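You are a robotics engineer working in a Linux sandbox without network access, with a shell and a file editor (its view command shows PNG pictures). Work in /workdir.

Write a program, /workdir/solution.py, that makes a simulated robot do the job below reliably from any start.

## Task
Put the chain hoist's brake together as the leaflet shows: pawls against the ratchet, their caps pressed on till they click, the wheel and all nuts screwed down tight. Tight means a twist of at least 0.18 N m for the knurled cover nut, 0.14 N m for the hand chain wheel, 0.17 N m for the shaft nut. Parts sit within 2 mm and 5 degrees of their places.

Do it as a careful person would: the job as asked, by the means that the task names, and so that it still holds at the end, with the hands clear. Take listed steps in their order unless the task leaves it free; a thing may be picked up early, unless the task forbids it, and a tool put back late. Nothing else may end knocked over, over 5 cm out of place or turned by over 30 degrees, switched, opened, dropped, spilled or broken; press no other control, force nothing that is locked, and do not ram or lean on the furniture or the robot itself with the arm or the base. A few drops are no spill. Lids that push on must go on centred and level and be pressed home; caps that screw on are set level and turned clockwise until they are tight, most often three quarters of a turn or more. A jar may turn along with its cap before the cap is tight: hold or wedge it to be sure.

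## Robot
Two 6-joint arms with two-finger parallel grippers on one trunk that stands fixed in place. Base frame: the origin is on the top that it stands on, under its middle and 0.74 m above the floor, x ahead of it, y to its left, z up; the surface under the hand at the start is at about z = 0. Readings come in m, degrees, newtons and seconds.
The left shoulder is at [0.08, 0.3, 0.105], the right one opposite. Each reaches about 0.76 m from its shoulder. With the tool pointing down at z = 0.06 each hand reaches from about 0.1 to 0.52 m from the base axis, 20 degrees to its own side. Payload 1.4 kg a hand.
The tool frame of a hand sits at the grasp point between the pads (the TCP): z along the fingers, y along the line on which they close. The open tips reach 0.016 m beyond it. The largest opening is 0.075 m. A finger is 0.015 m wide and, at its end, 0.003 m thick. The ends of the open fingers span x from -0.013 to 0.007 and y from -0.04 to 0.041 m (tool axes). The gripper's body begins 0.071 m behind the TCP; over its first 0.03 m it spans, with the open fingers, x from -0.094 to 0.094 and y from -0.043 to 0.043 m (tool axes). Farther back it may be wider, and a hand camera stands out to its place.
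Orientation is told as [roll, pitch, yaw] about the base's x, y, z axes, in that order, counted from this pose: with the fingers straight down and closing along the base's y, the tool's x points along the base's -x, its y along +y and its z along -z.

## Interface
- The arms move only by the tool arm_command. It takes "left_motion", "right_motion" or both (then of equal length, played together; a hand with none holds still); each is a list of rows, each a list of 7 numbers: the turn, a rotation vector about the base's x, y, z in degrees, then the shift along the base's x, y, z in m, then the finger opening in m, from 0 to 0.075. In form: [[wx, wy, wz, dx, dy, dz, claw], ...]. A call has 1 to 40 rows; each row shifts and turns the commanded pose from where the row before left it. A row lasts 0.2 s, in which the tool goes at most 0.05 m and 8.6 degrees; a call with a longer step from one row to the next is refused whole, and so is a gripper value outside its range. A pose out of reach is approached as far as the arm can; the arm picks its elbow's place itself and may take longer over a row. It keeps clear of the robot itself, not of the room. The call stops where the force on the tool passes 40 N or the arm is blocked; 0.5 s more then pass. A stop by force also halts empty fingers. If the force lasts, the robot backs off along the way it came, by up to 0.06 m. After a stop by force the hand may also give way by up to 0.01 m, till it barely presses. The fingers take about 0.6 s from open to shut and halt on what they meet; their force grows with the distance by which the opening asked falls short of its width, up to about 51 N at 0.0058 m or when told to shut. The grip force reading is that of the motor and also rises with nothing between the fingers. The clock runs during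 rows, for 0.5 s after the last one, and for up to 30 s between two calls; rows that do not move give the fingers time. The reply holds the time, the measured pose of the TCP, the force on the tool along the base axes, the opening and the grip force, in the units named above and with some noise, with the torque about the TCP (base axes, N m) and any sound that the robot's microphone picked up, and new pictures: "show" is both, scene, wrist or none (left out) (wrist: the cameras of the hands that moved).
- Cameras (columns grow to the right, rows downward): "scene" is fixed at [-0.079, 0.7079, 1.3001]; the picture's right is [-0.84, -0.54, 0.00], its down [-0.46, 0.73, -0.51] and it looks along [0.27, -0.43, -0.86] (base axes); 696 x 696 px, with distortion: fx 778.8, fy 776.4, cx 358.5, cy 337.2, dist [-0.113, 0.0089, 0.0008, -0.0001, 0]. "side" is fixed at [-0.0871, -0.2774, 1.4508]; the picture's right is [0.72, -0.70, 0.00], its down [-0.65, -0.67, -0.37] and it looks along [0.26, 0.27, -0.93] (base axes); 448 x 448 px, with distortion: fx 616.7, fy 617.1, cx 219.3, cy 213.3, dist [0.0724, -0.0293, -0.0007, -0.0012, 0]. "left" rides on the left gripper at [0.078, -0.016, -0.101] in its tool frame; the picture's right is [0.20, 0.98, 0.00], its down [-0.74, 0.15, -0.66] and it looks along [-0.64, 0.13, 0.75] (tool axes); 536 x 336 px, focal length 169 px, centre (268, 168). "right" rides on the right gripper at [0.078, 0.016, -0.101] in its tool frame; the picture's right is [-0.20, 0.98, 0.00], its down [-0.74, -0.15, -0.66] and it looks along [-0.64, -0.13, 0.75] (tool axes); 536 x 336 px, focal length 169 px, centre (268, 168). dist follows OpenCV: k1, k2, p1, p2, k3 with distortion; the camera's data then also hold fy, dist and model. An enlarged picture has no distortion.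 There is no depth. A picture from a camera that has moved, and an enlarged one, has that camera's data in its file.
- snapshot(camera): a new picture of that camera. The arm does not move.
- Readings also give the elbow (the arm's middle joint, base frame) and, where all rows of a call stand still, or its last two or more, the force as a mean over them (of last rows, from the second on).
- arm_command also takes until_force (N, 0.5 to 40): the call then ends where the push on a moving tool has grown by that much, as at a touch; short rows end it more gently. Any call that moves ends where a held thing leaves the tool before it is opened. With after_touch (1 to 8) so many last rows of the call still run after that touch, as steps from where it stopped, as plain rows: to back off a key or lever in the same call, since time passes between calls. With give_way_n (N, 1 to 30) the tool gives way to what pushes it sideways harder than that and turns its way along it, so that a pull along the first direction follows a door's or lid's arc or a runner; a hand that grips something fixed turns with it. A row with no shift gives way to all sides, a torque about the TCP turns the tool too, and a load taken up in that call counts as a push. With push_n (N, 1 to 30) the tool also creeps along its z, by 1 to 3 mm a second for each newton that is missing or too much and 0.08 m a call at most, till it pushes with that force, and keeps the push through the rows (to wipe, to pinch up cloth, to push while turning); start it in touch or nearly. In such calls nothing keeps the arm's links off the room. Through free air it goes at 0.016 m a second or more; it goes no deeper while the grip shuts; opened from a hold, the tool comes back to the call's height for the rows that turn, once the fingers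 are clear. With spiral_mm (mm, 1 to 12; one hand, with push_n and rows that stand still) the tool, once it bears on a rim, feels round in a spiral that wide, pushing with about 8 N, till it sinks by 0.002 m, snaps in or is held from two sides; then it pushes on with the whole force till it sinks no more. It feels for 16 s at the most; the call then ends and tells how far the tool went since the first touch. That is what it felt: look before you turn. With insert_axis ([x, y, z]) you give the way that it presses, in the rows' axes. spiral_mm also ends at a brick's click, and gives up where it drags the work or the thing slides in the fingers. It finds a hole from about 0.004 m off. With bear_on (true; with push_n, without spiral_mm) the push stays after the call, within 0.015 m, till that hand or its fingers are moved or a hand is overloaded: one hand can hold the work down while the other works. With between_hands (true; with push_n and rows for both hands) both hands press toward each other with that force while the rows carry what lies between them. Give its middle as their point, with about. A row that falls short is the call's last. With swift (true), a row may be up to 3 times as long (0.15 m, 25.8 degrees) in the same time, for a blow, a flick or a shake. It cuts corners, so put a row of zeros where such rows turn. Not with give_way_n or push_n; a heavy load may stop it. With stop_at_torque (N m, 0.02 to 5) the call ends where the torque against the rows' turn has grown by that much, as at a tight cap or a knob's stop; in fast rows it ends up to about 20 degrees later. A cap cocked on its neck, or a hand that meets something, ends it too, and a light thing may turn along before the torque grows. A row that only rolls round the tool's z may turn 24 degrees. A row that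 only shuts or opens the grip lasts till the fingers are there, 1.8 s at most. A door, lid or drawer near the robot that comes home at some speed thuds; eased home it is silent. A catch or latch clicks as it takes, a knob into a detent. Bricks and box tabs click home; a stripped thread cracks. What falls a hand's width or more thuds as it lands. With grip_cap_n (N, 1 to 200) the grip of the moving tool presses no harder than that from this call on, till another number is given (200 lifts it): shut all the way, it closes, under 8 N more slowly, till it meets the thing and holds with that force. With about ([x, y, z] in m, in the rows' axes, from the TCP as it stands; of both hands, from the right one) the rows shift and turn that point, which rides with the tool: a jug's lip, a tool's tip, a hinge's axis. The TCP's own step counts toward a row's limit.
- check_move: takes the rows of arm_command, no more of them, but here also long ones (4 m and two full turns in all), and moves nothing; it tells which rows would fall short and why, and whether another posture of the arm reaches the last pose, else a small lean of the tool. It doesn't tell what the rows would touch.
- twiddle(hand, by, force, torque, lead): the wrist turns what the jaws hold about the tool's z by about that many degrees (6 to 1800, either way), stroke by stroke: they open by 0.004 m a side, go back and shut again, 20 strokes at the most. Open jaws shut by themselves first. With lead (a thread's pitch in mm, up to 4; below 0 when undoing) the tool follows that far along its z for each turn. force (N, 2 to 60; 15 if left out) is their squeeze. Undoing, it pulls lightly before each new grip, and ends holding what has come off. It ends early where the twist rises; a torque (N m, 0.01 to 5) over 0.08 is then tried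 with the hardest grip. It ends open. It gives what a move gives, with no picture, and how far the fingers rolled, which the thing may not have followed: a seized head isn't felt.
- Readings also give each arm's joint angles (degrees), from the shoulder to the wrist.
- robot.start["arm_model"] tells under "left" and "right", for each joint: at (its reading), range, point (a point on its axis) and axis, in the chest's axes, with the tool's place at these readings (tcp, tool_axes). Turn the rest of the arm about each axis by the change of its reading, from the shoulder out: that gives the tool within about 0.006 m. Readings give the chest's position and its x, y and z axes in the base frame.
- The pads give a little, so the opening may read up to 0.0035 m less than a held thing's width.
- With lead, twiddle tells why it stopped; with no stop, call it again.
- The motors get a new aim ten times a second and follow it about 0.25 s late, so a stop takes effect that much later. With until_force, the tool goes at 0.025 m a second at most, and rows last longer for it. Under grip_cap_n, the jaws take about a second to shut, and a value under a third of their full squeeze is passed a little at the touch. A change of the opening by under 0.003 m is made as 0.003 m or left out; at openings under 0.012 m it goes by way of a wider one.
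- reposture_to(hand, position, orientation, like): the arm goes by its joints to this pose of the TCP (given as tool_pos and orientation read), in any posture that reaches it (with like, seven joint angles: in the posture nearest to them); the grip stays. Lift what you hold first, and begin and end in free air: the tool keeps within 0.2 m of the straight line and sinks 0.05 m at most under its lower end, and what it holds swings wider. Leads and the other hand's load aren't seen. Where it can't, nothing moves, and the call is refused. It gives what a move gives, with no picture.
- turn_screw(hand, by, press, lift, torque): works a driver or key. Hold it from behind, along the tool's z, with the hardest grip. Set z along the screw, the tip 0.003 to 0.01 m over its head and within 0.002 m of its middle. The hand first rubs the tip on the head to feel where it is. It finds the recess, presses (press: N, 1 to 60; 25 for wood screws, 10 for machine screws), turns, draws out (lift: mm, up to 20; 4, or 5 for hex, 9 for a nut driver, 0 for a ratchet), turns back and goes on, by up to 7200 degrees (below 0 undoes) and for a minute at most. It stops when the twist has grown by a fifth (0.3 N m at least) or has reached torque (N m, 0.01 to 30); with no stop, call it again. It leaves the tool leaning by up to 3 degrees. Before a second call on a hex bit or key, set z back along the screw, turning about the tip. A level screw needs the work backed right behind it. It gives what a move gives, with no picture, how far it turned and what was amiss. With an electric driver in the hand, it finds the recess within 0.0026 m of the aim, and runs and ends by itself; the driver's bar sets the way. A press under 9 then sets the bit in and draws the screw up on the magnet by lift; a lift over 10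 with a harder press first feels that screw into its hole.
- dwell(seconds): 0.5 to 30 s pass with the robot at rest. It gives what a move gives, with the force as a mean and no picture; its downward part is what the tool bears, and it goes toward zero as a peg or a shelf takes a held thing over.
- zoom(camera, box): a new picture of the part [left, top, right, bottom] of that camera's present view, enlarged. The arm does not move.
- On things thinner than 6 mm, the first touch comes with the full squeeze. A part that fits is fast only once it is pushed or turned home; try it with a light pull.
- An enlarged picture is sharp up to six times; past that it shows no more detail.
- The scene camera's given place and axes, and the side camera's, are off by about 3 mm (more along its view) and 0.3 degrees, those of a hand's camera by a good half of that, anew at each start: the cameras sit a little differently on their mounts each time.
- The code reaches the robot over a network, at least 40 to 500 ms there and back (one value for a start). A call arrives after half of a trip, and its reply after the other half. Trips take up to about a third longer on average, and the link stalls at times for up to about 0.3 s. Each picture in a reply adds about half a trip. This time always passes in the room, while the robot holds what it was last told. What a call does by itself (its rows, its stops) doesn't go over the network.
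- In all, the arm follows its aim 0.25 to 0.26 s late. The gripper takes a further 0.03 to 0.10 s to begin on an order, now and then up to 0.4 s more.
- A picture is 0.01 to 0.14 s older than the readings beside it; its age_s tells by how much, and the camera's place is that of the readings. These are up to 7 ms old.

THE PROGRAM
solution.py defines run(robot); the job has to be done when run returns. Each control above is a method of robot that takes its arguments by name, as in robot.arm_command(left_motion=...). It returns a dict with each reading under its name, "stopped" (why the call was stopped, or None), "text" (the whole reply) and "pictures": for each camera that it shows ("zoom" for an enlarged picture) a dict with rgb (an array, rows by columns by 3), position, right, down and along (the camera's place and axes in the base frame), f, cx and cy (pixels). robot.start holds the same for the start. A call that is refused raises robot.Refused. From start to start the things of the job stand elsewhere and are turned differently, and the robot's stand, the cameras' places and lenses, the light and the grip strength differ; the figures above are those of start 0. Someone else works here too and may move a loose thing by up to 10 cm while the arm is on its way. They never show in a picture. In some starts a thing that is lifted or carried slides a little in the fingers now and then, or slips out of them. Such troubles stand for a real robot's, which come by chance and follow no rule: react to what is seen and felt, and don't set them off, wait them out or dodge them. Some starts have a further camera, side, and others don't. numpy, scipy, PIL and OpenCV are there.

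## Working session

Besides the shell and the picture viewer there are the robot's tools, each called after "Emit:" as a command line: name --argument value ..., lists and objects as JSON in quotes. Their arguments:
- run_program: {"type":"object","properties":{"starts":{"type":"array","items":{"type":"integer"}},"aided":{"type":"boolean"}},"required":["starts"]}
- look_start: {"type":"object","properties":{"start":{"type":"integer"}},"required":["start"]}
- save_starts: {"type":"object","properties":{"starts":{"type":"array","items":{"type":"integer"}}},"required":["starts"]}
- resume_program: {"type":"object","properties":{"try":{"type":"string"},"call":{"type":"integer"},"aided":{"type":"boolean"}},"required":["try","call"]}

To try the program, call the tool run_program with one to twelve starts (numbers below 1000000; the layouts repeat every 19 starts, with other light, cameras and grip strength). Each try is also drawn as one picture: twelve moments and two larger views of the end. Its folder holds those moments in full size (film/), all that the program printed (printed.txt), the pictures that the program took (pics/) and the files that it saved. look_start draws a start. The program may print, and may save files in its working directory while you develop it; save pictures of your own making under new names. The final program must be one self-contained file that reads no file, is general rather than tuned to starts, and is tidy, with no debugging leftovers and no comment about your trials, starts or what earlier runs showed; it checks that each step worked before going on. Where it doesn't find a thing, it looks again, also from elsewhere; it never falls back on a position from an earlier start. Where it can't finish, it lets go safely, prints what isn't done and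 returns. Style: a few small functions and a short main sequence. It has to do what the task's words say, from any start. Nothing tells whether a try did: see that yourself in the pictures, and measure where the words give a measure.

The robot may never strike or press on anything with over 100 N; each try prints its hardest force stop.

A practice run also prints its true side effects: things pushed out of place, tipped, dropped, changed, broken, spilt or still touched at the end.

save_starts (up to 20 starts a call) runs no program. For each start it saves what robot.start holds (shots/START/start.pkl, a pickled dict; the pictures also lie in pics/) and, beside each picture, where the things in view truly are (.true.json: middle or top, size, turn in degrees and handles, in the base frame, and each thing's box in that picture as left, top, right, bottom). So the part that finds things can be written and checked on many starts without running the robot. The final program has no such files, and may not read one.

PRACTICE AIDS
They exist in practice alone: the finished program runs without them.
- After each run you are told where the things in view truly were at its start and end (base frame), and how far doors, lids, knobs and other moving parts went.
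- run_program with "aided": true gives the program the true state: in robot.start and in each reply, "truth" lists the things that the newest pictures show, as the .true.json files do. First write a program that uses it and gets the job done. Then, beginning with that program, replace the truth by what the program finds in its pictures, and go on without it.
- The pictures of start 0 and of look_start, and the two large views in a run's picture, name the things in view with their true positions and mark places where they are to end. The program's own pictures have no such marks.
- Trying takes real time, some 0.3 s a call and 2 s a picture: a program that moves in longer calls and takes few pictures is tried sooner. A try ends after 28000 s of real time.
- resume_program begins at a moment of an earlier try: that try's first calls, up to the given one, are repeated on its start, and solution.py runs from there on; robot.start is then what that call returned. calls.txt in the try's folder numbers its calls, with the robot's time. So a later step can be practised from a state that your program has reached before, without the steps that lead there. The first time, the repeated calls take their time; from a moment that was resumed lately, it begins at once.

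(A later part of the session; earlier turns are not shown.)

```bash
cd /workdir; cat src/e_plan.py src/e_seek.py src/f_bench.py
```

```text
# ---------------------------------------------------------------- planning

TILTS = np.arange(5, 46, 5)
MARGIN = 6
FEET = (300, -300)
ROBOT = [rod(50, 0, 60, -5), rod(22, 0, 900, -55), *(rod(40, 0, 160, 60, y) for y in FEET)]
KEEP_OUT = [rod(48, 0, 93, -8), rod(42, 0, 900, -62), *(rod(52, 0, 160, 60, y) for y in FEET),
            *(Prism(hull(rectangle(33, 117, 60, y), rectangle(44, 90, 60, y)), 0, 62) for y in FEET)]


def finger_balls():
    """Balls (x, y, z, radius) that fill one finger whose pad lies at y = 0."""
    balls = []
    for z in (13.5, 10, 6, 2, -3, -8, -14, -21, -28, -36, -45, -55, -66, -77):
        front = np.interp(-z, [-15, 62, 63], [-6, -72, -72])
        radius = np.interp(-z, [-15, 12, 62], [1.5, 3.8, 13])
        count = int((6 - front - 2 * radius) / (1.5 * radius + 1.5)) + 2
        balls += [(x, radius, z, radius) for x in np.linspace(front + radius, 6.5 - radius, count)]
    return np.array(balls)


def body_balls():
    rail = [(x, y, -86, 14) for x in np.linspace(-82, -2, 5) for y in np.linspace(-33, 33, 4)]
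    guides = [(x, y, -70, 9) for x in (-88, -76) for y in (-36, -18, 0, 18, 36)]
    motor = [(-44, 0, z, 36) for z in (-125, -150, -175)]
    bracket = [(x, 0, -128 + (x + 12) * 0.15, 16) for x in np.linspace(-12, 70, 6)]
    return np.array(rail + guides + motor + bracket + [(88, y, -111, 20) for y in (-14, 14)], float)


FINGER_BALLS, BODY_BALLS = finger_balls(), body_balls()
FOREARM_BALLS = np.linspace([0, 0, 30], [FOREARM[0], 0, FOREARM[1]], 6)
WRIST_BALLS = np.array([(0, 0, -WRIST / 2), (0, 0, -WRIST), (35, 0, -WRIST)])


def hand_balls(opening):
    finger = FINGER_BALLS + [0, opening / 2, 0, 0]
    return np.vstack([finger, finger * [1, -1, 1, 1], BODY_BALLS])


def load_balls(kind, grasp):
    """Balls along the lower edges of a held part, in the tool's frame."""
    points = np.vstack([np.insert(s.rim[::3], 2, s.bottom + 2, 1) for s in kind.room])
    return np.insert(apply(inv(grasp), np.vstack([points, [0, 0, 2]])), 3, 2, 1)


def clearance(centres, radii, solids, enough=30):
    """The least gap between the solids and a set of balls, for each of many such sets."""
    points, radii = centres.reshape(-1, 3), np.broadcast_to(radii, centres.shape[:-1]).ravel()
    gaps = np.full(len(points), float(enough))
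    low, (x, y) = points[:, 2] - radii - enough, points[:, :2].T.copy()
    for solid in solids:
        near = np.flatnonzero((low < solid.top) & (np.abs(x - solid.middle[0]) < solid.radius + enough + radii))
        near = near[np.abs(y[near] - solid.middle[1]) < solid.radius + enough + radii[near]]
        gaps[near] = np.minimum(gaps[near], solid.distance(points[near]) - radii[near])
    return gaps.reshape(centres.shape[:-1]).min(-1)


def link_balls(frames):
    return np.concatenate([apply(frames[1], FOREARM_BALLS), apply(frames[2], WRIST_BALLS)], 1)


def self_clearance(arm, motors, balls):
    """By how much the arm stays out of the room that the robot keeps round itself, going by its readings."""
    frames = [arm.foot @ frame for frame in chain(motors)]
    centres = apply(frames[-1], balls[:, :3])
    off_upper_arm = apply(inv(frames[0]), centres)
    off_upper_arm[..., 2] -= off_upper_arm[..., 2].clip(-60, UPPER_ARM)
    return np.min([(norm(off_upper_arm, axis=-1) - balls[:, 3] - 36).min(-1), clearance(centres, balls[:, 3], KEEP_OUT, 40),
                   clearance(link_balls(frames), 40, KEEP_OUT[:2], 40)], 0)


def grasp_pose(kind, yaw, tilt):
    """The tool's pose in the part's frame, with the pads centred on the part at its grip level."""
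    depth, slope = kind.level - kind.tips, np.radians(tilt)
    corner = 12 * np.sin(slope)
    far = np.where(depth < corner, depth / np.tan(slope),
                   12 * np.cos(slope) + (depth - corner) * np.tan(np.radians(40) - slope))
    middle = (far - depth * np.tan(slope)) / 2
    return turn("z", yaw) @ shift(-middle, 0, kind.tips) @ turn("y", -tilt) @ DOWN @ shift(*-TIP)


def awkwardness(arm, tools, rise, opening, solids):
    """A cost for going straight down from rise above to each tool pose; infinite where that cannot be done."""
    motors = arm.motors_for(tools)
    room = np.minimum(leeway(motors), leeway(arm.motors_for(shift(z=rise) @ tools)))
    cost, reached = np.full(room.shape, np.inf), room > 2
    if reached.any():
        balls = hand_balls(opening)
        centres = apply(tools[reached], balls[:, :3])
        gap = clearance(centres, balls[:, 3] + (balls[:, 2] < -5) * 1.5, [*solids, arm.neighbour], 10)
        gap = np.minimum(gap, (centres[..., 2] - balls[:, 3])[:, balls[:, 2] < -50].min(1) - 4)
        body = self_clearance(arm, motors[reached], balls) + 8
        strain = 8 / room[reached] + np.abs(motors[reached, 4:]).sum(1) / 200 + (35 - body).clip(0) / 10
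        strain += (90 - motors[reached, 2]).clip(0) / 50
        cost[reached] = np.where(np.minimum(gap, body) > 0, 4 / (gap.clip(0) + 1) + strain, np.inf)
    return cost


@dataclass
class Carry:
    """An arm with a part, the tool's pose in the part's frame, and the pose in which the part is let go."""
    cost: float
    arm: Arm
    part: Part
    grasp: np.ndarray
    goal: np.ndarray

    @property
    def pose(self):
        return self.arm.tool @ inv(self.grasp)

    @property
    def height(self):
        return self.pose[2, 3] - self.goal[2, 3]

    @property
    def held(self):
        return -4 < self.arm.width - self.part.kind.width < 2.5 and self.arm.opening == 0

    def tool(self, height, yaw=0):
        """The tool's pose with the part above its goal and turned."""
        return shift(z=height) @ self.goal @ turn("z", yaw) @ self.grasp


def carries(arms, part, goal, rise, solids, sweep=0):
    """The ways to take a part to a goal in one grip, best first.

    The part comes down on the goal from rise above it, and can there be turned clockwise by the sweep.
    """
    kind = part.kind
    grasps = grasp_pose(kind, kind.yaws[None, :], TILTS[:, None])
    goals = goal @ turn("z", np.arange(0, 360, kind.period or 10))
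    ends = shift(z=max(0, 0.5 - kind.tips)) @ goals[:, None, None] @ (grasps if kind.period else grasps[:, :1])
    found = []
    for arm in arms:
        placing = awkwardness(arm, ends, rise, kind.width + (3 if sweep else 1) * MARGIN, solids)
        placing = np.max([np.roll(placing, k, 0) for k in range(sweep // 10 + 1)], 0)
        costs = awkwardness(arm, part.pose @ grasps, 30, min(OPEN, kind.width + 2 * MARGIN), solids)
        costs += placing.min(0) + np.square((TILTS[:, None] - 22) / 15)
        for tilt, yaw in np.argwhere(np.isfinite(costs)):
            like = yaw if kind.period else 0
            end = goals[placing[:, tilt, like].argmin()] @ turn("z", kind.yaws[like] - kind.yaws[yaw])
            found.append(Carry(costs[tilt, yaw], arm, part, grasps[tilt, yaw], end))
    return sorted(found, key=lambda carry: carry.cost)


def free_spots(kind, solids, count):
    """Poses on the table with room round a part."""
    spots = shift(*random.uniform((200, -420), (480, 420), (600, 2)).T) @ turn("z", random.uniform(0, 360, 600))
    rim = np.vstack([np.insert(solid.rim[::4], 2, 0, 1) for solid in kind.model])
    return spots[clearance(apply(spots, rim), 0, solids, 40) > 35][:count]


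def relays(arms, part, goal, rise, solids, sweep):
    """Carries to free places on the table from which the goal is easy to reach, best first."""
    found = []
    for spot in free_spots(part.kind, solids, 80):
        for onward in carries(arms, Part(part.kind, spot), goal, rise, solids, sweep)[:1]:
            for carry in carries(arms, part, spot, 30, solids):
                carry.cost += onward.cost + norm(spot[:3, 3] - part.pose[:3, 3]) / 300
                found.append(carry)
    return sorted(found, key=lambda carry: carry.cost)


def path_gaps(arm, path, balls, solids):
    frames = arm.frames(path)
    centres = apply(frames[-1], balls[:, :3])
    return np.min([clearance(centres, balls[:, 3], solids), clearance(link_balls(frames), 52, solids),
                   (centres[..., 2] - balls[:, 3]).min(1) - 20, self_clearance(arm, path, balls) + 5], 0)


def plan_path(arm, goal, balls, solids, room):
    """Joint readings that lead to the goal by a short, low way with room to spare."""
    ends, solids = np.array([arm.motors, goal]), [*solids, arm.neighbour]
    end_gaps = path_gaps(arm, ends, balls, solids)

    def rated(knots):
        corners = [ends[0], *np.clip(knots, LOWEST + 2, HIGHEST - 2), ends[1]]
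        legs = [np.linspace(a, b, int(np.abs(b - a).max() / 2.5) + 2)[1:] for a, b in zip(corners, corners[1:])]
        path = np.vstack([ends[:1], *legs])
        tools = chain(path)[-1]
        steps = norm(np.diff(tools[:, :3, 3], axis=0), axis=1) + 3 * norm(np.diff(path, axis=0), axis=1)
        travelled = np.cumsum(steps)
        wanted = np.minimum(end_gaps[0] - 1 + 0.25 * travelled, end_gaps[1] - 1 + 0.25 * (travelled[-1] - travelled))
        lack = (wanted.clip(None, room) - path_gaps(arm, path[1:], balls, solids)).clip(0)
        return steps @ (1 + tools[1:, 2, 3] / 400 + lack / 2) + 30 * lack.max(), lack.max(), knots, path[1:]

    straight = ends[0] + np.outer([0.15, 0.5, 0.85], ends[1] - ends[0])
    best = rated(straight)
    for attempt in range(400):
        if best[1] < 1 and (attempt == 0 or attempt > 70):
            break
        if attempt < 6:
            knots = straight - [0, 7 * (attempt + 1), 0, 0, 0, 0]
        else:
            knots = best[2] + random.normal(size=(3, 6)) * random.choice([2, 5, 5 + attempt / 15]) * (random.random((3, 6)) < 0.4)
        best = min(best, rated(knots), key=lambda rating: rating[0])
    if best[1] > 10:
        raise Trouble(f"there is no free path for the {arm.side} arm")
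    return best[3]


# ---------------------------------------------------------------- seeking things in a whole picture

def grid(step, xs, ys=(-660, 660)):
    return shift(*(axis.ravel() for axis in np.meshgrid(np.arange(*xs, step), np.arange(*ys, step))))


def tints_of(view):
    logs = np.log(view.image + 8)
    return logs[..., ::2] - logs[..., 1:2]


def resemblance(tints, tint):
    along, across = np.moveaxis(tints @ [[tint[0], tint[1]], [tint[1], -tint[0]]] / np.dot(tint, tint), -1, 0)
    return np.exp(-0.5 * ((along - 1) / 0.45) ** 2 - 0.5 * (across / 0.25) ** 2).astype(np.float32)


def lookup(image, pixels):
    columns, rows = np.moveaxis(np.round(pixels).astype(int), -1, 0)
    return image[rows.clip(0, image.shape[0] - 1), columns.clip(0, image.shape[1] - 1)]


class Overview:
    """A camera's whole picture. Things are first sought in it by colour, then checked in enlargements."""

    def __init__(self, robot, camera, picture, pose, screens):
        self.robot, self.camera, self.view = robot, camera, View(picture, pose)
        self.distortion = picture.get("dist", (0, 0))
        pixels = np.stack(np.meshgrid(*(np.arange(2, n, 4) for n in self.view.size)), -1)
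        rays = np.insert((pixels - self.view.lens[:2, 2]) / self.view.lens.diagonal()[:2], 2, 1, -1)
        rays = rays.reshape(-1, 3) @ self.view.pose[:3, :3].T
        self.ground = self.view.pose[:3, 3] + rays * self.view.pose[2, 3] / (-rays[:, 2:]).clip(0.1)
        self.open = np.zeros(pixels.shape[:2], bool)
        self.open[1:-1, 1:-1] = True
        self.cover(screens)
        table = self.view.pixels(grid(10, (100, 520), (-500, 500))[:, :3, 3])
        table = table[lookup(self.open, table / 4 - 0.5)]
        light = lookup(self.view.image, table).sum(1)
        self.table = np.median(lookup(tints_of(self.view), table[light >= np.median(light)]), 0)

    def cover(self, screens):
        for planes in screens:
            self.open[self.open] = ~hidden(self.ground[self.open.ravel()], self.view.pose[:3, 3], planes)
        self.view.screens += screens

    def colour(self, model, view, poses):
        """How much the model's faces have their tints, and its surroundings have not, for many poses."""
        tints, scores = tints_of(view) - self.table, []
        for solid in model:
            if solid.tint:
                image, middle = resemblance(tints, solid.tint), solid.face.mean(0)
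                away = solid.face - middle
                around = middle + away * (1.5 + 6 / norm(away, axis=1, keepdims=True)) - [0, 0, min(middle[2], 13) / 2]
                inner, outer = apply(poses, solid.face), apply(poses, around)
                seen = lookup(self.open, self.view.pixels(inner) / 4 - 0.5)
                scores.append((seen * lookup(image, view.pixels(inner))).sum(1) / (0.7 * seen.sum(1) + 0.3 * len(away))
                              - 0.6 * lookup(image, view.pixels(outer)).mean(1))
        return np.mean(scores, 0)

    def candidates(self, kind, places):
        """Poses at which a thing looks likely, best first."""
        poses, scores, corner = [], [], np.array([(0, 0, 0), (kind.radius * (kind.radius > 60), 0, 0)])
        for yaw in kind.turns:
            turned = places @ turn("z", yaw)
            colour = self.colour(kind.model, self.view, turned)
            best = np.argsort(-colour)[:len(turned) // 40 + 1]
            poses.append(turned[best])
            scores.append(0.7 * colour[best] + likeness(kind.model, self.view, turned[best], 1.5))
        poses, scores = np.concatenate(poses), np.concatenate(scores)
        while scores.max() > 0.15:
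            pose = poses[scores.argmax()]
            yield pose
            scores[norm(apply(poses, corner) - apply(pose, corner), axis=2).max(1) < 12 + kind.radius / 4] = 0

    def find(self, kind, places):
        """The best fit of a thing that stands near one of the places."""
        best, step = Fit(None), spacing(kind) + 1
        spread = [.1, .1, np.diff(kind.turns).min() / 1.5 if kind.radius > 60 else 120, step, step, .5]
        middle = np.mean([solid.face.mean(0) for solid in kind.model if solid.tint], 0)
        for pose in itertools.islice(self.candidates(kind, places), 5):
            picture = enlarge(self.robot, self.camera, self.view, apply(pose, middle), 1.2 * kind.radius + 10,
                              self.distortion)
            view = View(picture, self.view.pose, self.view.screens)
            found = best_fit(kind.model, [view], pose, spread)
            edges = found.score
            found.score *= np.clip(0.4 + 2 * self.colour(kind.model, view, found.pose[None])[0], 0.3, 1)
            found.pose = shift(z=pose[2, 3] - found.pose[2, 3]) @ levelled(found.pose)
            trace("found", None, view, kind.model, found, pose, kind.name, self.camera, edges)
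            best = max(best, found, key=lambda f: f.score)
            if best.score > sure(kind):
                break
        return best


def spacing(kind):
    return np.clip(kind.radius / 8, 3, 10)


def sure(kind):
    """The score from which a thing counts as found. Small things have more look-alikes."""
    return np.interp(kind.radius, [15, 130], [0.55, 0.33])


# ---------------------------------------------------------------- the bench and what the robot knows of it

class Bench:
    def __init__(self, robot):
        self.robot = robot
        self.arms = [Arm(robot, side) for side in ("left", "right")]
        self.parts, self.false_sightings, self.bad_grips = [], [], []
        self.busy, self.carry = list(self.arms), None

    def all_of(self, kind):
        return [part for part in self.parts if part.kind is kind and not part.fitted]

    @property
    def hoist(self):
        return self.all_of(HOIST)[0].pose

    def solids(self, without=None):
        return ROBOT + [solid for part in self.parts if part is not without for solid in part.solids()]

    def make_way(self, arm=None):
        """Parks all arms but this one."""
        for other in [other for other in self.busy if other is not arm]:
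            self.drive(other, shift(90, 630 * other.outward, 140) @ turn("z", 85 * other.outward) @ DOWN, OPEN)
            self.busy.remove(other)

    def travel(self, arm, tool, opening=None):
        self.make_way(arm)
        self.busy = [arm]
        self.drive(arm, tool, opening)

    def drive(self, arm, tool, opening):
        """Takes the tool to a pose round all that is known."""
        balls = hand_balls(arm.width if opening is None else max(arm.width, opening))
        held = self.carry.part if self.carry and self.carry.arm is arm and self.carry.held else None
        if held:
            balls = np.vstack([balls, load_balls(held.kind, self.carry.grasp)])
        path = plan_path(arm, arm.motors_for(tool), balls, self.solids(held), 18 if held else 28)
        if not arm.run(path, opening=opening):
            raise Trouble(f"the {arm.side} arm was stopped on its way: {arm.reply['stopped']}")
        arm.command = arm.reading

    def first_allowed(self, options):
        """The first of the carries whose grip has not failed before and is clear of the robot itself, or None."""
        for carry in options:
            tool = carry.part.pose @ carry.grasp
            if not any(arm is carry.arm and norm(difference(bad, tool)) < 12 for arm, bad in self.bad_grips):
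                self.make_way(carry.arm)
                if carry.arm.is_allowed(shift(*-10 * tool[:2, 3] / norm(tool[:2, 3])) @ tool):
                    return carry
                self.bad_grips.append((carry.arm, tool))
        return None

    def gauge(self, arm, doubt=0.0, screens=()):
        """Corrects the arm's errors from a picture of the hoist. The parts on it have play, so they only guide."""
        middle = self.hoist @ shift(z=PLATE + 35)
        view = arm.look(middle[:3, 3], 85 + 60 * doubt)
        view.screens += screens
        fitted = [part for part in self.parts if part.fitted]
        frame = [solid.placed(inv(middle) @ self.hoist) for solid in MECHANISM]
        model = frame + [solid.placed(inv(middle) @ part.pose) for part in fitted for solid in part.kind.model]
        if doubt:
            found = best_fit(model, [view], middle, doubt * np.array([3, 3, 3, 10, 10, 10]), pivot=arm.tool)
        else:
            found = fit(model, [view], middle, [1, 1, 1, 3, 3, 3])
        trace("gauge", arm, view, model, found, middle)
        if found.score < 0.3:
            return False
        view.screens += [solid.planes - [0, 0, 0, 0.8] for part in fitted for solid in part.solids()]
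        exact = fit(frame, [view], found.pose, [.1, .1, .1, .8, .8, .3], (0.6, 0.4, 0.25))
        trace("exact", arm, view, frame, exact, found.pose)
        found.pose = exact.pose
        arm.learn(view, found, middle, [.1, .1, .1, .15, .15, .15])
        return True

    def calibrate(self, arm):
        """Looks at the hoist from three sides."""
        x, y, _ = self.hoist[:3, 3] - arm.foot[:3, 3]
        doubt = 1
        for side, tilt, height, back in ((0, 30, 230, 90), (40, 22, 210, 70), (-40, 22, 210, 70)):
            tools = (self.hoist @ turn("z", np.degrees(np.arctan2(y, x)) - yaw_of(self.hoist) + side)
                     @ shift(-back - np.arange(0, 200, 10), 0, height) @ turn("y", -tilt) @ DOWN)
            for tool in tools[arm.can_reach(tools)][:1]:
                self.travel(arm, tool, OPEN)
                if self.gauge(arm, doubt):
                    doubt = 0.25
        if doubt == 1:
            raise Trouble(f"the {arm.side} hand's camera does not recognise the hoist")

    def examine(self, arm, part, spread):
        """Fits a part's model to a close picture of where it is thought to be."""
        kind = part.kind
        view = arm.look(apply(part.pose, np.array([0, 0, kind.height / 2])), 0.8 * kind.radius + 8 + 2.2 * spread[3])
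        view.screens += [s.planes + [0, 0, 0, 0.3] for s in self.solids(part) if s.top > part.pose[2, 3] + 1]
        found = best_fit(kind.model, [view], part.pose, spread)
        trace("sight", arm, view, kind.model, found, part.pose)
        return view, found

    def sight(self, arm, part, doubt):
        """Finds a lying part near where it is thought to be, and learns how high the hand is."""
        view, found = self.examine(arm, part, [.5, .5, 1 + doubt, doubt, doubt, min(doubt, 2)])
        if found.score < 0.4:
            self.false_sightings.append(Part(part.kind, part.pose))
            raise Trouble(f"the {part.kind.name} is not where it was")
        resting = shift(z=part.pose[2, 3] - found.pose[2, 3]) @ levelled(found.pose)
        arm.learn(view, found, resting, [.5, .5, 1e3, 1e3, 1e3, .3])
        sighted, eye = arm.camera() @ inv(view.pose) @ found.pose, arm.camera()[:3, 3]
        onto_support = (part.pose[2, 3] - sighted[2, 3]) / (sighted[2, 3] - eye[2]) * (sighted[:3, 3] - eye)
        yaw = yaw_of(part.pose if part.kind.round else sighted)
        part.pose = shift(*sighted[:3, 3] + onto_support) @ turn("z", yaw)


def check_grasp(carry):
    """Makes sure that the part is in the hand, and measures how it lies there."""
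    arm, kind = carry.arm, carry.part.kind
    for spread in ([3, 3, 5, 2, 2, 2], [12, 12, 12, 4, 4, 4]):
        if not carry.held:
            raise Trouble(f"the {kind.name} is not in the hand")
        view = arm.look(apply(carry.pose, np.array([0, 0, kind.height / 2])), 0.8 * kind.radius + 5 + 2 * spread[3])
        found = best_fit(kind.model, [view], carry.pose, spread)
        trace("held", arm, view, kind.model, found, carry.pose)
        if found.score > 0.4:
            pose = found.pose @ turn("z", yaw_of(inv(found.pose) @ carry.pose) if kind.round else 0)
            carry.grasp = inv(pose) @ arm.tool
            return
    raise Trouble(f"the {kind.name} lies askew in the hand")


def trace(*details):
    pass
```

```bash
cd /workdir; cat src/g_survey.py src/h_skills.py src/i_main.py
```

```text
# ---------------------------------------------------------------- finding things

def overviews(bench):
    """Whole pictures: of the fixed cameras with the arms as they are and parked, then of the hands from ever more
    places."""
    def overview(camera, pose=None):
        picture = bench.robot.snapshot(camera=camera)["pictures"][camera]
        screens = [solid.planes for solid in ROBOT] + [planes for arm in bench.arms for planes in arm.bulk()]
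        return Overview(bench.robot, camera, picture, pose, screens)

    fixed = [camera for camera in ("scene", "side") if camera in bench.robot.start["pictures"]]
    if bench.busy:
        yield from map(overview, fixed)
        bench.make_way()
    yield from map(overview, fixed)
    for swings in ((-60, 0), (-100, -30, 30)):
        for arm in bench.arms:
            for swing in swings:
                bench.travel(arm, arm.frames(np.array([swing * arm.outward, -25, 90, 84, 0, 0]))[-1], 0)
                yield overview(arm.side, arm.camera())
            yield from map(overview, fixed)


def places(bench, kind):
    """Where a thing may stand on the table."""
    spots = grid(spacing(kind), (100, 760) if isinstance(kind, Fixture) else (-50, 680))
    for false in bench.false_sightings:
        if false.kind is kind:
            spots = spots[norm(spots[:, :2, 3] - false.pose[:2, 3], axis=1) > 15]
    return spots


def covers(parts):
    return [solid.planes - [0, 0, 0, 3] for part in parts for solid in part.solids()]


def seek(bench, kinds):
    """Looks from one place after another till things of these kinds are found. The best guesses fill the gaps."""
    missing, guesses = list(kinds), {}
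    for overview in overviews(bench):
        overview.cover(covers(bench.parts))
        for kind in list(missing):
            found = overview.find(kind, places(bench, kind))
            if found.score > sure(kind):
                missing.remove(kind)
                new = [Part(kind, found.pose)] + [Part(k, found.pose @ pose) for k, pose in ON_REST if kind is REST]
                bench.parts += new
                overview.cover(covers(new))
            elif found.score > 0.6 * sure(kind):
                guesses.setdefault(kind, []).append(found)
        if not missing:
            return
    for kind in set(missing) - {REST}:
        unclaimed = [guess for guess in guesses.get(kind, [])
                     if all(norm(guess.pose[:2, 3] - part.pose[:2, 3]) > kind.radius for part in bench.parts)]
        if unclaimed:
            bench.parts.append(Part(kind, max(unclaimed, key=lambda guess: guess.score).pose))


def survey(bench):
    """Finds the fixtures, gauges both arms against the hoist, and finds the loose parts."""
    for arm in bench.arms:
        arm.find_fingers()
    seek(bench, [HOIST, LEAFLET, REST])
    if not bench.all_of(HOIST):
        raise Trouble("the hoist is nowhere to be seen")
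    for arm in bench.arms:
        bench.calibrate(arm)
    bench.make_way()
    seek(bench, ON_TABLE)
    trace("SURVEYED", None, None, bench)


# ---------------------------------------------------------------- handling

SWEEP = 120


def grip(bench, carry):
    """Closes the hand on a lying part."""
    arm, part, kind = carry.arm, carry.part, carry.part.kind
    bench.carry = carry
    bench.bad_grips.append((arm, part.pose @ carry.grasp))
    bench.travel(arm, arm.highest(part.pose @ carry.grasp, 50), kind.width + 30)
    bench.sight(arm, part, 7)
    above = shift(z=kind.height - kind.tips + 4)
    arm.move(arm.highest(above @ part.pose @ carry.grasp, 8), opening=kind.width + 2 * MARGIN)
    arm.settle(above @ part.pose @ carry.grasp, 2)
    bench.sight(arm, part, 1.5)
    arm.settle(above @ part.pose @ carry.grasp, 1.2)
    arm.move(part.pose @ carry.grasp, pace=4)
    arm.jaws(0)
    carry.grasp = inv(part.pose) @ arm.tool
    carry.grasp = carry.grasp @ shift(y=inv(carry.grasp)[1, 3])
    trace("grip", arm)


def take(bench, carry):
    grip(bench, carry)
    carry.arm.move(carry.arm.highest(carry.arm.aim(), 30), pace=12)
    check_grasp(carry)
    bench.bad_grips.clear()


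def let_go(carry):
    arm = carry.arm
    arm.move(arm.tool)
    if carry.held:
        carry.part.pose = levelled(carry.pose)
    arm.jaws(max(arm.width, carry.part.kind.width + MARGIN))
    arm.move(arm.highest(arm.tool, 40), pace=15)


def creep(carry, floor, free=np.inf):
    """Goes down with a light push till the part bears or is at the floor. Above free, it is kept centred."""
    arm, height = carry.arm, carry.height
    while carry.held:
        wanted = max(height - (10 if height > free + 10 else 3.5), floor - 2)
        if height > free:
            arm.trim(0.4)
            arm.move(carry.tool(wanted), pace=4)
        else:
            arm.move(shift(z=wanted - (inv(carry.goal) @ arm.aim() @ inv(carry.grasp))[2, 3]) @ arm.aim(), pace=1.8)
        trace(f"creep {(inv(carry.goal) @ carry.pose)[:3, 3]} {arm.reply[arm.side + '_contact_force']}")
        if carry.height > height - 1 or wanted <= floor - 2:
            return carry.height
        height = carry.height
    raise Trouble(f"the {carry.part.kind.name} came out of the hand")


def put_down(bench, carry):
    """Sets a held part on the table."""
    bench.travel(carry.arm, carry.arm.highest(carry.tool(0), 25))
    creep(carry, -8, 6)
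    let_go(carry)
    carry.part.pose[2, 3] = 0


def fetch(bench, step):
    """Brings a part for a step to above its seat, by way of the table where one grip will not do."""
    goal, rise, sweep = step.goal(bench), step.clear + 11, SWEEP if step.pitch else 0
    parts = bench.all_of(step.kind)
    for _ in range(3):
        ways = [c for part in parts for c in carries(bench.arms, part, goal, rise, bench.solids(part), sweep)]
        carry = bench.first_allowed(sorted((c for c in ways if c.cost < 9), key=lambda c: c.cost))
        if carry:
            trace(f"FETCH {step.kind.name} {carry.arm.side} {carry.cost:.1f} tilt {180 - lean_of(carry.grasp):.0f}")
            take(bench, carry)
            bench.travel(carry.arm, carry.arm.highest(carry.tool(step.clear), 11))
            return carry
        ways = [c for part in parts for c in relays(bench.arms, part, goal, rise, bench.solids(part), sweep)]
        carry = bench.first_allowed(sorted(ways, key=lambda c: c.cost))
        if carry is None:
            break
        trace(f"RELAY {step.kind.name} {carry.arm.side} {carry.cost:.1f} {carry.goal[:2, 3]}")
        take(bench, carry)
        put_down(bench, carry)
    bench.bad_grips.clear()
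    raise Trouble(f"there is no way to grip the {step.kind.name}")


def grip_on_pin(bench, step, part):
    """Takes hold again of a part that is on its pin."""
    goal, sweep = step.goal(bench), SWEEP if step.pitch else 0
    for _ in range(2):
        ways = carries(bench.arms, part, goal, step.clear + 11, bench.solids(part), sweep)
        carry = bench.first_allowed(c for c in ways if abs(yaw_of(inv(c.goal) @ part.pose)) < 30)
        if carry:
            trace(f"REGRIP {step.kind.name} {carry.arm.side} {carry.cost:.1f} tilt {180 - lean_of(carry.grasp):.0f}")
            grip(bench, carry)
            check_grasp(carry)
            return carry
        bench.bad_grips.clear()
    raise Trouble(f"there is no way to grip the {step.kind.name} on its pin")


def align(bench, carry, height, bias):
    """Centres the held part over its seat by pictures. Its distance from the camera is the least sure, and is
    taken as greater by the bias."""
    arm = carry.arm
    check_grasp(carry)
    ray = apply(inv(carry.pose), arm.camera()[:3, 3])[:2]
    carry.grasp = shift(*bias * ray / norm(ray)) @ carry.grasp
    for _ in range(4):
        arm.settle(carry.tool(height), 1)
        before = carry.pose
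        bench.gauge(arm, screens=[s.placed(levelled(before)).planes - [0, 0, 0, 1] for s in carry.part.kind.room])
        if norm(difference(before, carry.pose)[3:]) < 0.6:
            break
    trace(f"aligned {untwist(inv(carry.goal) @ carry.pose)}", arm)


def lower(bench, carry, step, bias=0):
    """Lowers a part over its pin as far as it slides. Where it bears on a rim, the hand feels round for the hole."""
    arm = carry.arm
    for width in (3.5, 4.5, 3, 6):
        if carry.height > step.clear:
            align(bench, carry, step.clear + 3, bias)
        for _ in range(4):
            if creep(carry, step.rest, step.free) < step.rest + 2:
                return
            arm.bear_down(8, spiral_mm=width)
            trace(f"spiral {untwist(inv(carry.goal) @ carry.pose)}", arm)
            if carry.height < step.rest + 2:
                return
            if not arm.reply["stopped"]:
                break
        withdraw(carry, step)
    raise Trouble(f"the {step.kind.name} does not go over its pin")


def withdraw(carry, step):
    arm = carry.arm
    arm.move(arm.highest(arm.tool, step.clear + 10 - carry.height), pace=8)
    arm.command = arm.reading


# ---------------------------------------------------------------- the ways of fitting a part

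def slide_on(bench, carry, step):
    lower(bench, carry, step)
    let_go(carry)


def engage_pawl(bench, carry, step):
    """Puts a pawl on clear of the teeth and swings it against them."""
    lower(bench, carry, step)
    arm = carry.arm
    arm.move(shift(z=-1) @ arm.tool)
    for _ in range(3):
        lack = step.swing - yaw_of(inv(carry.goal) @ carry.pose)
        if abs(lack) > 0.4:
            arm.move(arm.aim() @ inv(carry.grasp) @ turn("z", lack) @ carry.grasp, swing=2)
    trace(f"swung {untwist(inv(carry.goal) @ carry.pose)}")
    let_go(carry)


def press_cap(bench, carry, step):
    """Sets a cap on its stud and presses it with the shut fingers till it clicks."""
    arm = carry.arm
    arm.heard = ""
    lower(bench, carry, step)
    let_go(carry)
    tip = carry.tool(0)
    tip = shift(*carry.goal[:3, 3] - apply(tip, TIP) + [0, 0, CAP.height + step.rest]) @ tip
    for seconds in (3, 5, 6):
        if arm.clicked:
            return
        arm.jaws(0)
        arm.settle(shift(z=4) @ tip, 1.2)
        arm.move(shift(z=-1) @ tip, pace=2)
        arm.bear_down(30, seconds)
        if not arm.clicked:
            arm.move(shift(z=-3) @ arm.aim(), pace=0.5)
        trace(f"pressed {apply(inv(carry.goal) @ arm.tool, TIP)} {arm.heard} {arm.reply[arm.side + '_contact_force']}", arm)
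        arm.move(arm.highest(arm.tool, 40), pace=15)
        arm.command = arm.reading
    if not arm.clicked:
        raise Trouble("the pawl cap does not click")


def stroke(carry, height, pitch, start, torque, swing):
    """Turns the part clockwise along its thread, and tells whether it ran free."""
    yaws = np.linspace(start, -SWEEP, 13)[1:]
    free = carry.arm.follow(carry.tool(height + pitch * (yaws - start) / 360, yaws), stop_at_torque=torque, swing=swing)
    trace(f"stroke {free} {untwist(inv(carry.goal) @ carry.pose)} {carry.arm.reply[carry.arm.side + '_torque']}", carry.arm)
    return free


def is_caught(carry):
    """Tries with a light pull whether the part is on its thread."""
    arm, before, start = carry.arm, carry.height, carry.arm.tool
    arm.move(shift(z=7) @ start, pace=2)
    trace(f"pulled {before:.1f} {carry.height - before:.1f} {arm.reply[arm.side + '_contact_force']}", arm)
    caught = carry.height < before + 3.2 and carry.held
    if caught:
        arm.move(start)
    return caught


def start_thread(bench, carry, step):
    """Sets a part on its thread and turns it till it has caught."""
    if carry.height < step.rest + 2 and is_caught(carry):
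        return
    for bias in (0, 0, 1, -1, 2, -2):
        if carry.height < step.clear + 5:
            withdraw(carry, step)
        carry.arm.follow(carry.tool(carry.height, np.linspace(yaw_of(inv(carry.goal) @ carry.pose), 0, 9)))
        lower(bench, carry, step, bias)
        stroke(carry, min(carry.height, step.rest) - 1.5, step.pitch, 0, 0.3, 5)
        if is_caught(carry):
            return
    withdraw(carry, step)
    raise Trouble(f"the {step.kind.name} does not catch on its thread")


def regrip(carry, height, yaw):
    arm = carry.arm
    arm.jaws(carry.part.kind.width + 14)
    arm.follow(carry.tool(height, np.linspace(yaw_of(inv(carry.goal) @ carry.pose), yaw, 13)[1:]))
    if norm(difference(arm.aim(), arm.tool)[3:]) > 1.5:
        arm.trim(0.8)
        arm.move(carry.tool(height, yaw))
    arm.jaws(0)
    if not carry.held:
        raise Trouble(f"the {carry.part.kind.name} is not on its thread")


def screw_on(bench, carry, step):
    """Screws a part down, stroke by stroke, till it has twice withstood more than the twist that is asked for."""
    height = min(carry.height, step.rest - step.pitch * SWEEP / 360)
    start_thread(bench, carry, step)
    yaw, free = yaw_of(inv(carry.goal) @ carry.pose), True
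    for _ in range(32):
        start = min(0, (yaw - 10) % 60 - 50)
        regrip(carry, height, start)
        stopped, free = not free, stroke(carry, height, step.pitch, start, *((0.25, 6) if free else (0.35, 1.5)))
        yaw = yaw_of(inv(carry.goal) @ carry.pose)
        if stopped and not free and yaw > start - 15:
            let_go(carry)
            return
        height = max(0, height + step.pitch * (yaw - start) / 360)
    raise Trouble(f"the {step.kind.name} does not get tight")


# ---------------------------------------------------------------- the job

@dataclass
class Step:
    """A part's seat on the plate, and heights above that seat: of its pin's tip, of where it comes to rest before
    it is pressed or screwed, and down to which it hangs free round the pin. A pawl is put on short by its swing."""
    kind: Kind
    skill: callable
    seat: np.ndarray
    clear: float
    rest: float = 0
    free: float = np.inf
    pitch: float = 0
    swing: float = 0

    def goal(self, bench):
        return bench.hoist @ shift(z=PLATE) @ self.seat


STEPS = [Step(HUB, slide_on, shift(), 72),
         Step(DISC, slide_on, shift(z=6), 66, free=15),
         Step(BUSH, slide_on, shift(z=9), 63, free=12),
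         Step(RATCHET, slide_on, shift(z=9), 63, free=10),
         Step(DISC, slide_on, shift(z=15), 57, free=6),
         *(Step(PAWL, engage_pawl, turn("z", side) @ shift(STUD, 0, 8) @ turn("z", 86), 15.5, swing=5)
           for side in (0, 180)),
         *(Step(CAP, press_cap, shift(side * STUD, 0, 16), 7.5, rest=2) for side in (1, -1)),
         Step(WHEEL, screw_on, shift(z=19), 53, rest=12, pitch=4),
         Step(WASHER, slide_on, shift(z=59), 13),
         Step(SHAFT_NUT, screw_on, shift(z=63), 9, rest=8.5, pitch=1.4),
         Step(GUARD, slide_on, shift(z=62) @ turn("z", 90), 11),
         *(Step(COVER_NUT, screw_on, shift(0, side * POST, 79), 8, rest=8, pitch=1.3) for side in (1, -1))]


def look_at_pin(bench, carry, step, heights):
    """Looks for a part that has been let go at these heights over its seat, and gives the best fit."""
    arm, part, goal = carry.arm, carry.part, carry.goal
    yaw, fits = yaw_of(inv(goal) @ part.pose), []
    bench.gauge(arm, screens=[solid.planes - [0, 0, 0, 1] for solid in part.solids()])
    for height in heights:
        part.pose = goal @ shift(z=height) @ turn("z", yaw)
        fits.append(bench.examine(arm, part, [5, 5, 4, .5, .5, .7] if step.swing else [1, 1, 8, .5, .5, 2])[1])
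    found = max(fits, key=lambda f: f.score)
    offset = inv(goal) @ found.pose
    part.pose = goal @ shift(z=max(0, offset[2, 3])) @ turn("z", yaw_of(offset))
    return found


def check_seat(bench, carry, step):
    """Makes sure that a part that has been let go sits in its place."""
    found = look_at_pin(bench, carry, step, [0])
    offset = inv(carry.goal) @ found.pose
    trace(f"SEAT {found.score:.2f} {untwist(offset)}")
    if found.score < 0.3 or offset[2, 3] > 2.2 or (step.swing and abs(yaw_of(offset) - step.swing) > 2.5):
        raise Trouble(f"the {step.kind.name} does not sit right")
    carry.part.pose = carry.goal @ turn("z", yaw_of(offset))
    carry.part.fitted = True


def set_aside(bench, carry):
    """Puts a held part on the nearest free place on the table."""
    arm, kind, solids = carry.arm, carry.part.kind, bench.solids(carry.part)
    spots = free_spots(kind, solids, 400)
    costs = awkwardness(arm, shift(z=3) @ spots @ carry.grasp, 30, kind.width + MARGIN, solids)
    carry.goal = spots[np.argmin(costs + norm(spots[:, :3, 3] - carry.pose[:3, 3], axis=1) / 100)]
    put_down(bench, carry)


def recover(bench, step):
    """Empties the hand after a mishap. Gives the part if it is on its pin, else forgets where it was."""
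    carry = bench.carry
    if carry is None:
        return None
    near_pin = norm(carry.pose[:2, 3] - step.goal(bench)[:2, 3]) < 12
    if carry.held and not (near_pin and carry.height < step.clear - 1):
        set_aside(bench, carry)
        bench.carry = None
        return None
    let_go(carry)
    bench.carry = None
    if near_pin:
        bench.travel(carry.arm, carry.arm.highest(carry.tool(0), 45), step.kind.width + 30)
        if look_at_pin(bench, carry, step, np.arange(0, step.rest + 8, 3)).score > 0.4:
            return carry.part
    bench.parts.remove(carry.part)
    seek(bench, [step.kind])
    return None


def do(bench, step):
    """Fits one part, and tries again after a mishap."""
    for attempt in range(8):
        try:
            on_pin = recover(bench, step)
            if not bench.all_of(step.kind):
                bench.false_sightings.clear()
                seek(bench, [step.kind])
            carry = grip_on_pin(bench, step, on_pin) if on_pin else fetch(bench, step)
            step.skill(bench, carry, step)
            check_seat(bench, carry, step)
            bench.carry = None
            trace("DONE", None, None, bench, step)
            return
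        except Trouble as trouble:
            trace(f"TROUBLE {trouble}", None, None, bench, step)
            print(f"Mishap: {trouble}.")
    raise Trouble(f"the {step.kind.name} could not be fitted")


def clear_hands(bench):
    try:
        if bench.carry and bench.carry.held and bench.carry.height > 0:
            set_aside(bench, bench.carry)
        elif bench.carry:
            let_go(bench.carry)
        bench.make_way()
    except Trouble as trouble:
        print(f"The hands are not clear: {trouble}.")


def run(robot):
    bench, left = Bench(robot), list(STEPS)
    try:
        survey(bench)
        while left:
            do(bench, left[0])
            left.pop(0)
    except (Trouble, robot.Refused) as trouble:
        print(f"Stopped: {trouble}. Not fitted: {', '.join(step.kind.name for step in left)}.")
    clear_hands(bench)
```

```bash
cd /workdir; cat dev/dbg.py dev/driver.py dev/build.py dev/t21.py dev/t27.py dev/m.py; ls runs | tail -30; df -h . | tail -1
```

```text
import pickle,time,os,sys
from core import *
import core
np.set_printoptions(precision=2,suppress=True,linewidth=170)
HOISTS={**{k:(360,50,0) for k in (0,5,6,11,12,15,16,17)},**{k:(360,150,0) for k in (1,2,9)},3:(310,100,0),**{k:(360,-150,0) for k in (4,7,14)},8:(360,-100,0),13:(310,0,0),18:(360,200,-45),10:(355,140,-45)}
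def layout(): return int(os.getcwd().split('start')[-1].split('_')[0])%19
def hoist_pose(k): x,y,a=HOISTS[k];return shift(x,y)@turn('z',a)
def tp(p,yaw,tilt): return shift(*p)@turn('z',yaw)@turn('y',-tilt)@DOWN
def draw(view,model,pose,k=1,col=(0,255,0),im=None):
    if im is None: im=cv2.resize((255*(view.rgb/255)**0.7).astype(np.uint8),None,fx=k,fy=k,interpolation=cv2.INTER_CUBIC)
    P,t=outline(model,pose,view);uv=view.pixels(apply(pose,P))
    for u,v in (uv[view.shows(uv)]+0.5)*k-0.5: cv2.circle(im,(int(u*8),int(v*8)),6,col,-1,cv2.LINE_AA,3)
    return im
def sheet(ims,cols,f='/tmp/a.png'):
    H=max(i.shape[0] for i in ims);W=max(i.shape[1] for i in ims)
    ims=[np.pad(i,((0,H-i.shape[0]),(0,W-i.shape[1]),(0,0))) for i in ims]
    while len(ims)%cols: ims.append(ims[0]*0)
    cv2.imwrite(f,np.vstack([np.hstack(ims[i:i+cols]) for i in range(0,len(ims),cols)])[...,::-1])
def jgo(arm,T,**k):
    q=arm.motors_for(T);assert leeway(q)>0,q
    n=int(np.abs(q-arm.motors).max()/4)+2
    return arm.run(np.linspace(arm.motors,q,n)[1:],**k)
def slim(v):
    return dict(rgb=v.rgb,f=v.lens[0,0],fy=v.lens[1,1],cx=v.lens[0,2],cy=v.lens[1,2]),v.pose,v.screens
KINDS={k.name:k for k in (HOIST,REST,LEAFLET,HUB,DISC,BUSH,RATCHET,PAWL,CAP,WHEEL,WASHER,SHAFT_NUT,GUARD,COVER_NUT)}
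def truth_pose(t):
    T=shift(*(np.array(t['centre'][:2])*1000),t['foot_top_z'][0]*1000)@turn('z',t['yaw'])
    return T@shift(-7.5,-8.2) if t['name']=='pawl' else T
def start_truth(s):
    import glob,json
    T={}
    for f in glob.glob(f'/workdir/shots/{s}/pics/*.true.json'):
        for t in json.load(open(f))['things']: T[t['name'],tuple(t['centre'])]=t
    return list(T.values())
class Rb:
    def __init__(s,k): s.start=pickle.load(open(f'/workdir/shots/{k}/start.pkl','rb'))
class Spy:
    """counts calls, logs"""
    def __init__(s,robot,n=0): s.r=robot;s.start=robot.start;s.Refused=robot.Refused;s.n=n;s.truth=robot.start.get('truth');s.t=0
    def __getattr__(s,name):
        if name.startswith('__'): raise AttributeError(name)
        def f(**k):
            r=getattr(s.r,name)(**k);s.n+=1;s.t=r.get('time_s',s.t)
            if r.get('truth') and name!='arm_command': s.truth=r['truth']
            if name=='arm_command':
                side='left' if 'left_motion' in k else 'right';m=np.array(k[side+'_motion'])
                extra=[l for l in r['text'].split('\n') if not l.startswith(('left','right','chest','time_s'))]
                print(s.n,s.t,side[0],len(m),(m[:,:6].sum(0)*[1,1,1,1e3,1e3,1e3]).round(1).tolist(),round(m[-1,6]*1e3,1),{a:b for a,b in k.items() if 'motion' not in a},'->',(np.array(r[side+'_tool_pos'])*1e3).round(1).tolist(),'F',r[side+'_contact_force'],'M',r[side+'_torque'],'w',round(r[side+'_width']*1e3,1),r[side+'_finger_force'],' '.join(extra)[:200],file=CALLS,flush=True)
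            return r
        return f
LOG=CALLS=None;SPY=None
def begin(robot,n=0):
    global LOG,CALLS,SPY
    LOG=open('dev.txt','w');CALLS=open('moves.txt','w');os.makedirs('tr',exist_ok=True);SPY=Spy(robot,n);core.trace=trace_;return SPY
def log(*a): print(SPY.n,SPY.t,*a,file=LOG,flush=True);print('#',*a,file=CALLS,flush=True)
def trace_(what,arm=None,view=None,model=None,found=None,guess=None,*more):
    if view is None and model is not None:
        b=model
        if what=='SURVEYED':
            log(what,'hoist',b.hoist[:2,3],round(yaw_of(b.hoist),1));T=[t for t in SPY.start.get('truth') or []]
            for p in b.parts:
                c=[(norm(truth_pose(t)[:2,3]-p.pose[:2,3]),t) for t in T if t['name']==p.kind.name]
                log('   ',p.kind.name,p.pose[:3,3],round(yaw_of(p.pose)),*([] if not c else ['err',p.pose[:2,3]-truth_pose(min(c,key=lambda x:x[0])[1])[:2,3]]))
        elif SPY.start.get('truth'):
            b.robot.snapshot(camera='scene');n=found.kind.name
            log(what,n,[(t['centre'],t['yaw'],t['tilt'],t['foot_top_z']) for t in SPY.truth if t['name']==n] if what!='DONE' else tru(b,n)+(tru(b,'pawl') if n=='pawl cap' else []))
        else: log(what,found.kind.name)
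        if what.startswith('TROUBLE'):
            if b.carry: cv2.imwrite(f'tr/{SPY.n:04d}_TROUBLE_w.jpg',b.carry.arm.look(b.carry.pose[:3,3],70).rgb[...,::-1])
            p=SPY.start['pictures']['scene'];z=enlarge(b.robot,'scene',View(p),b.carry.pose[:3,3] if b.carry else b.hoist[:3,3],200,p['dist'])
            cv2.imwrite(f'tr/{SPY.n:04d}_TROUBLE_s.jpg',z['rgb'][...,::-1])
        else: save(b,what if what=='SURVEYED' else str([i for i,s in enumerate(core.STEPS) if s is found][0]))
        return
    if view is None: return log(what,*([] if arm is None else [arm.side,'w',round(arm.width,1),arm.reply['stopped'] and arm.reply['stopped'][:70]]))
    log(what,arm.side if arm else '',round(found.score,2),untwist(inv(guess)@found.pose),found.pose[:3,3],*[round(m,2) if isinstance(m,float) else m for m in more])
    cv2.imwrite(f'tr/{SPY.n:04d}_{what}.jpg',draw(view,model,found.pose)[...,::-1])
    if what!='exact': pickle.dump((what,slim(view),model,found,guess,arm and arm.motors,arm and arm.side,arm and arm.tool),open(f'tr/{SPY.n:04d}_{what}.pkl','wb'))
def peek(bench,name,point=None,radius=95,cams=('scene','side')):
    for c in cams:
        p=bench.pics[c];z=enlarge(bench.robot,c,View(p),bench.hoist[:3,3]+[0,0,120] if point is None else point,radius,p['dist'])
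        cv2.imwrite(f'tr/{SPY.n:04d}_{name}_{c}.jpg',(255*(z['rgb'][...,::-1]/255)**0.7).astype(np.uint8))
    for t in SPY.truth or []:
        if norm(np.array(t['centre'][:2])*1e3-bench.hoist[:2,3])<100: log('  truth',t['name'],t['centre'],t['yaw'],t['tilt'],t['foot_top_z'])
def save(bench,name):
    r=bench.robot;bench.robot=None
    for a in bench.arms: a.robot=None
    pickle.dump((bench,SPY.n),open(f'ck_{name}.pkl','wb'));print('CHECKPOINT',name,SPY.n,file=CALLS)
    bench.robot=r
    for a in bench.arms: a.robot=r
def load(robot,f):
    bench,n=pickle.load(open(f,'rb'));r=begin(robot,n);bench.robot=r
    for a in bench.arms: a.robot=r
    for p in bench.parts: p.kind=KINDS[p.kind.name]
    return bench
def aided_bench(robot):
    b=Bench(begin(robot));b.pics=robot.start['pictures'];b.hoist=hoist_pose(layout());TT=robot.start['truth']
    b.parts=[Part(KINDS[t['name']],truth_pose(t)) for t in TT if t['name'] in KINDS]
    b.fixtures=[x.placed(b.hoist) for x in HOIST+HOIST_STAND+HOIST_ROOM]+[x.placed(truth_pose(t)) for t in TT if 'rest' in t['name'] for x in REST]
    for a in b.arms: log('fingers',a.find_fingers())
    return b

def tiles(b,cam='scene',n=3):
    p=b.pics[cam];H,W=p['rgb'].shape[:2];out=[]
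    for i in range(n):
        for j in range(n):
            x0,y0=j*W*0.7/(n-1),i*H*0.7/(n-1)
            out.append(b.robot.zoom(camera=cam,box=[int(x0),int(y0),int(x0+0.3*W),int(y0+0.3*H)])['pictures']['zoom'])
    return out
def by_truth(b,part):
    for a in b.arms[:1]: b.robot.snapshot(camera='scene')
    others=[p for p in b.parts if p.kind is part.kind and p is not part]
    c=[t for t in SPY.truth if t['name']==part.kind.name and all(norm(truth_pose(t)[:2,3]-p.pose[:2,3])>10 or abs(truth_pose(t)[2,3]-p.pose[2,3])>5 for p in others)]
    log('by_truth',c)
    if c: part.pose=truth_pose(c[0])
def tru(b,name):
    return [(t['centre'],t['yaw'],t['tilt'],t['foot_top_z']) for t in SPY.truth or [] if t['name']==name and norm(np.array(t['centre'][:2])*1e3-b.hoist[:2,3])<100]
import sys; sys.path.insert(0,'/workdir/dev')
import dbg, core
def run(robot):
    core.run(dbg.begin(robot))
import glob
open('/workdir/dev/core.py','w').write(''.join(open(f).read() for f in sorted(glob.glob('/workdir/src/[a-z]_*.py'))).rstrip()+'\n')
import sys;sys.path.insert(0,'/workdir/dev')
from dbg import *
import glob
def ck(run,s,k):
    b,n=pickle.load(open(f'/workdir/runs/{run:03d}_start{s}/ck_{k}.pkl','rb'))
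    for p in b.parts: p.kind=KINDS[p.kind.name]
    return b
if __name__=='__main__':
  for s,k in ((1,4),(18,5),(7,10),(2,11)):
    b=ck(31,s,k);st=STEPS[k+1];goal,rise,sweep=st.goal(b),st.clear+11,SWEEP if st.pitch else 0
    print('==',s,st.kind.name)
    for p in b.all_of(st.kind):
        w=carries(b.arms,p,goal,rise,b.solids(p),sweep);print(p.pose[:2,3],len(w),[(c.arm.side,round(c.cost,1)) for c in w[:3]])
        kind=p.kind;grasps=grasp_pose(kind,kind.yaws[None,:],TILTS[:,None])
        for a in b.arms:
            c=awkwardness(a,p.pose@grasps,30,min(OPEN,kind.width+12),b.solids(p));print('  pick',a.side,np.isfinite(c).sum(),c.min().round(1))
            goals=goal@turn('z',np.arange(0,360,kind.period or 10));c=awkwardness(a,goals[:,None,None]@(grasps if kind.period else grasps[:,:1]),rise,kind.width+(3 if sweep else 1)*MARGIN,b.solids(p))
            c=np.max([np.roll(c,k,0) for k in range(sweep//10+1)],0);print('  place',a.side,np.isfinite(c).sum(),c.min().round(1))
        w=relays(b.arms,p,goal,rise,b.solids(p),sweep);print('  relays',len(w),[(c.arm.side,round(c.cost,1)) for c in w[:3]])
from dbg import *
import json,glob
def world(s):
    b=Bench(Rb(s));T=start_truth(s);b.parts=[Part(HOIST,hoist_pose(s%19))]+[Part(KINDS[t['name']],truth_pose(t)) for t in T if t['name'] in KINDS and KINDS[t['name']] in ON_TABLE]
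    r=[t for t in T if 'parts rest' in t['name']]
    if r: R=truth_pose(r[0]);b.parts+=[Part(REST,R)]+[Part(k,R@p) for k,p in ON_REST]
    for a in b.arms: a.errors[11]=-12
    return b
if __name__=='__main__':
  for s in map(int,sys.argv[1:]):
    b=world(s);out=[]
    for st in STEPS:
        goal,rise,sweep=st.goal(b),st.clear+11,SWEEP if st.pitch else 0;P=b.all_of(st.kind)
        if not P: out.append(st.kind.name+':unknown');continue
        w=sorted([c for p in P for c in carries(b.arms,p,goal,rise,b.solids(p),sweep)],key=lambda c:c.cost);t=''
        if not w or w[0].cost>9: w=sorted([c for p in P for c in relays(b.arms,p,goal,rise,b.solids(p),sweep)],key=lambda c:c.cost);t='R'
        if not w: out.append(f'{st.kind.name}:NONE{P[0].pose[:2,3].round()}');p=P[0]
        else:
            c=w[0];p=c.part;g=self_clearance(c.arm,c.arm.motors_for(p.pose@c.grasp)[None],hand_balls(min(75,st.kind.width+12)))[0]
            if t or c.cost>5 or g<12: out.append(f'{st.kind.name.split()[-1]}:{t}{c.cost:.1f}/{c.arm.side[0]}{180-lean_of(c.grasp):.0f}'+(f'/g{g:.0f}' if g<12 else ''))
        p.pose=goal;p.fitted=True
    print(s,*out,flush=True)
import sys,cv2,numpy as np
# usage: m.py cols width files...
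cols=int(sys.argv[1]);W=int(sys.argv[2]);ims=[cv2.imread(f) for f in sys.argv[3:]]
ims=[cv2.resize(i,(W,int(i.shape[0]*W/i.shape[1])),interpolation=cv2.INTER_AREA if W<i.shape[1] else cv2.INTER_CUBIC) for i in ims]
H=max(i.shape[0] for i in ims)
ims=[np.pad(i,((0,H-i.shape[0]),(0,0),(0,0))) for i in ims]
for i,f in zip(ims,sys.argv[3:]): cv2.putText(i,f.split('/')[-1][:-4],(3,14),0,0.5,(0,255,255),1)
while len(ims)%cols: ims.append(ims[0]*0)
cv2.imwrite('/tmp/a.png',np.vstack([np.hstack(ims[i:i+cols]) for i in range(0,len(ims),cols)]))
027_start0
028_start1
028_start4
029_start0
029_start10
029_start11
029_start13
029_start16
029_start18
029_start2
029_start3
029_start5
029_start7
030_start16
031_start0
031_start1
031_start10
031_start13
031_start14
031_start16
031_start18
031_start2
031_start3
031_start5
031_start7
031_start8
032_start0
032_start1
032_start2
032_start3
/dev/vda        252G   11G   71G  13% /
```

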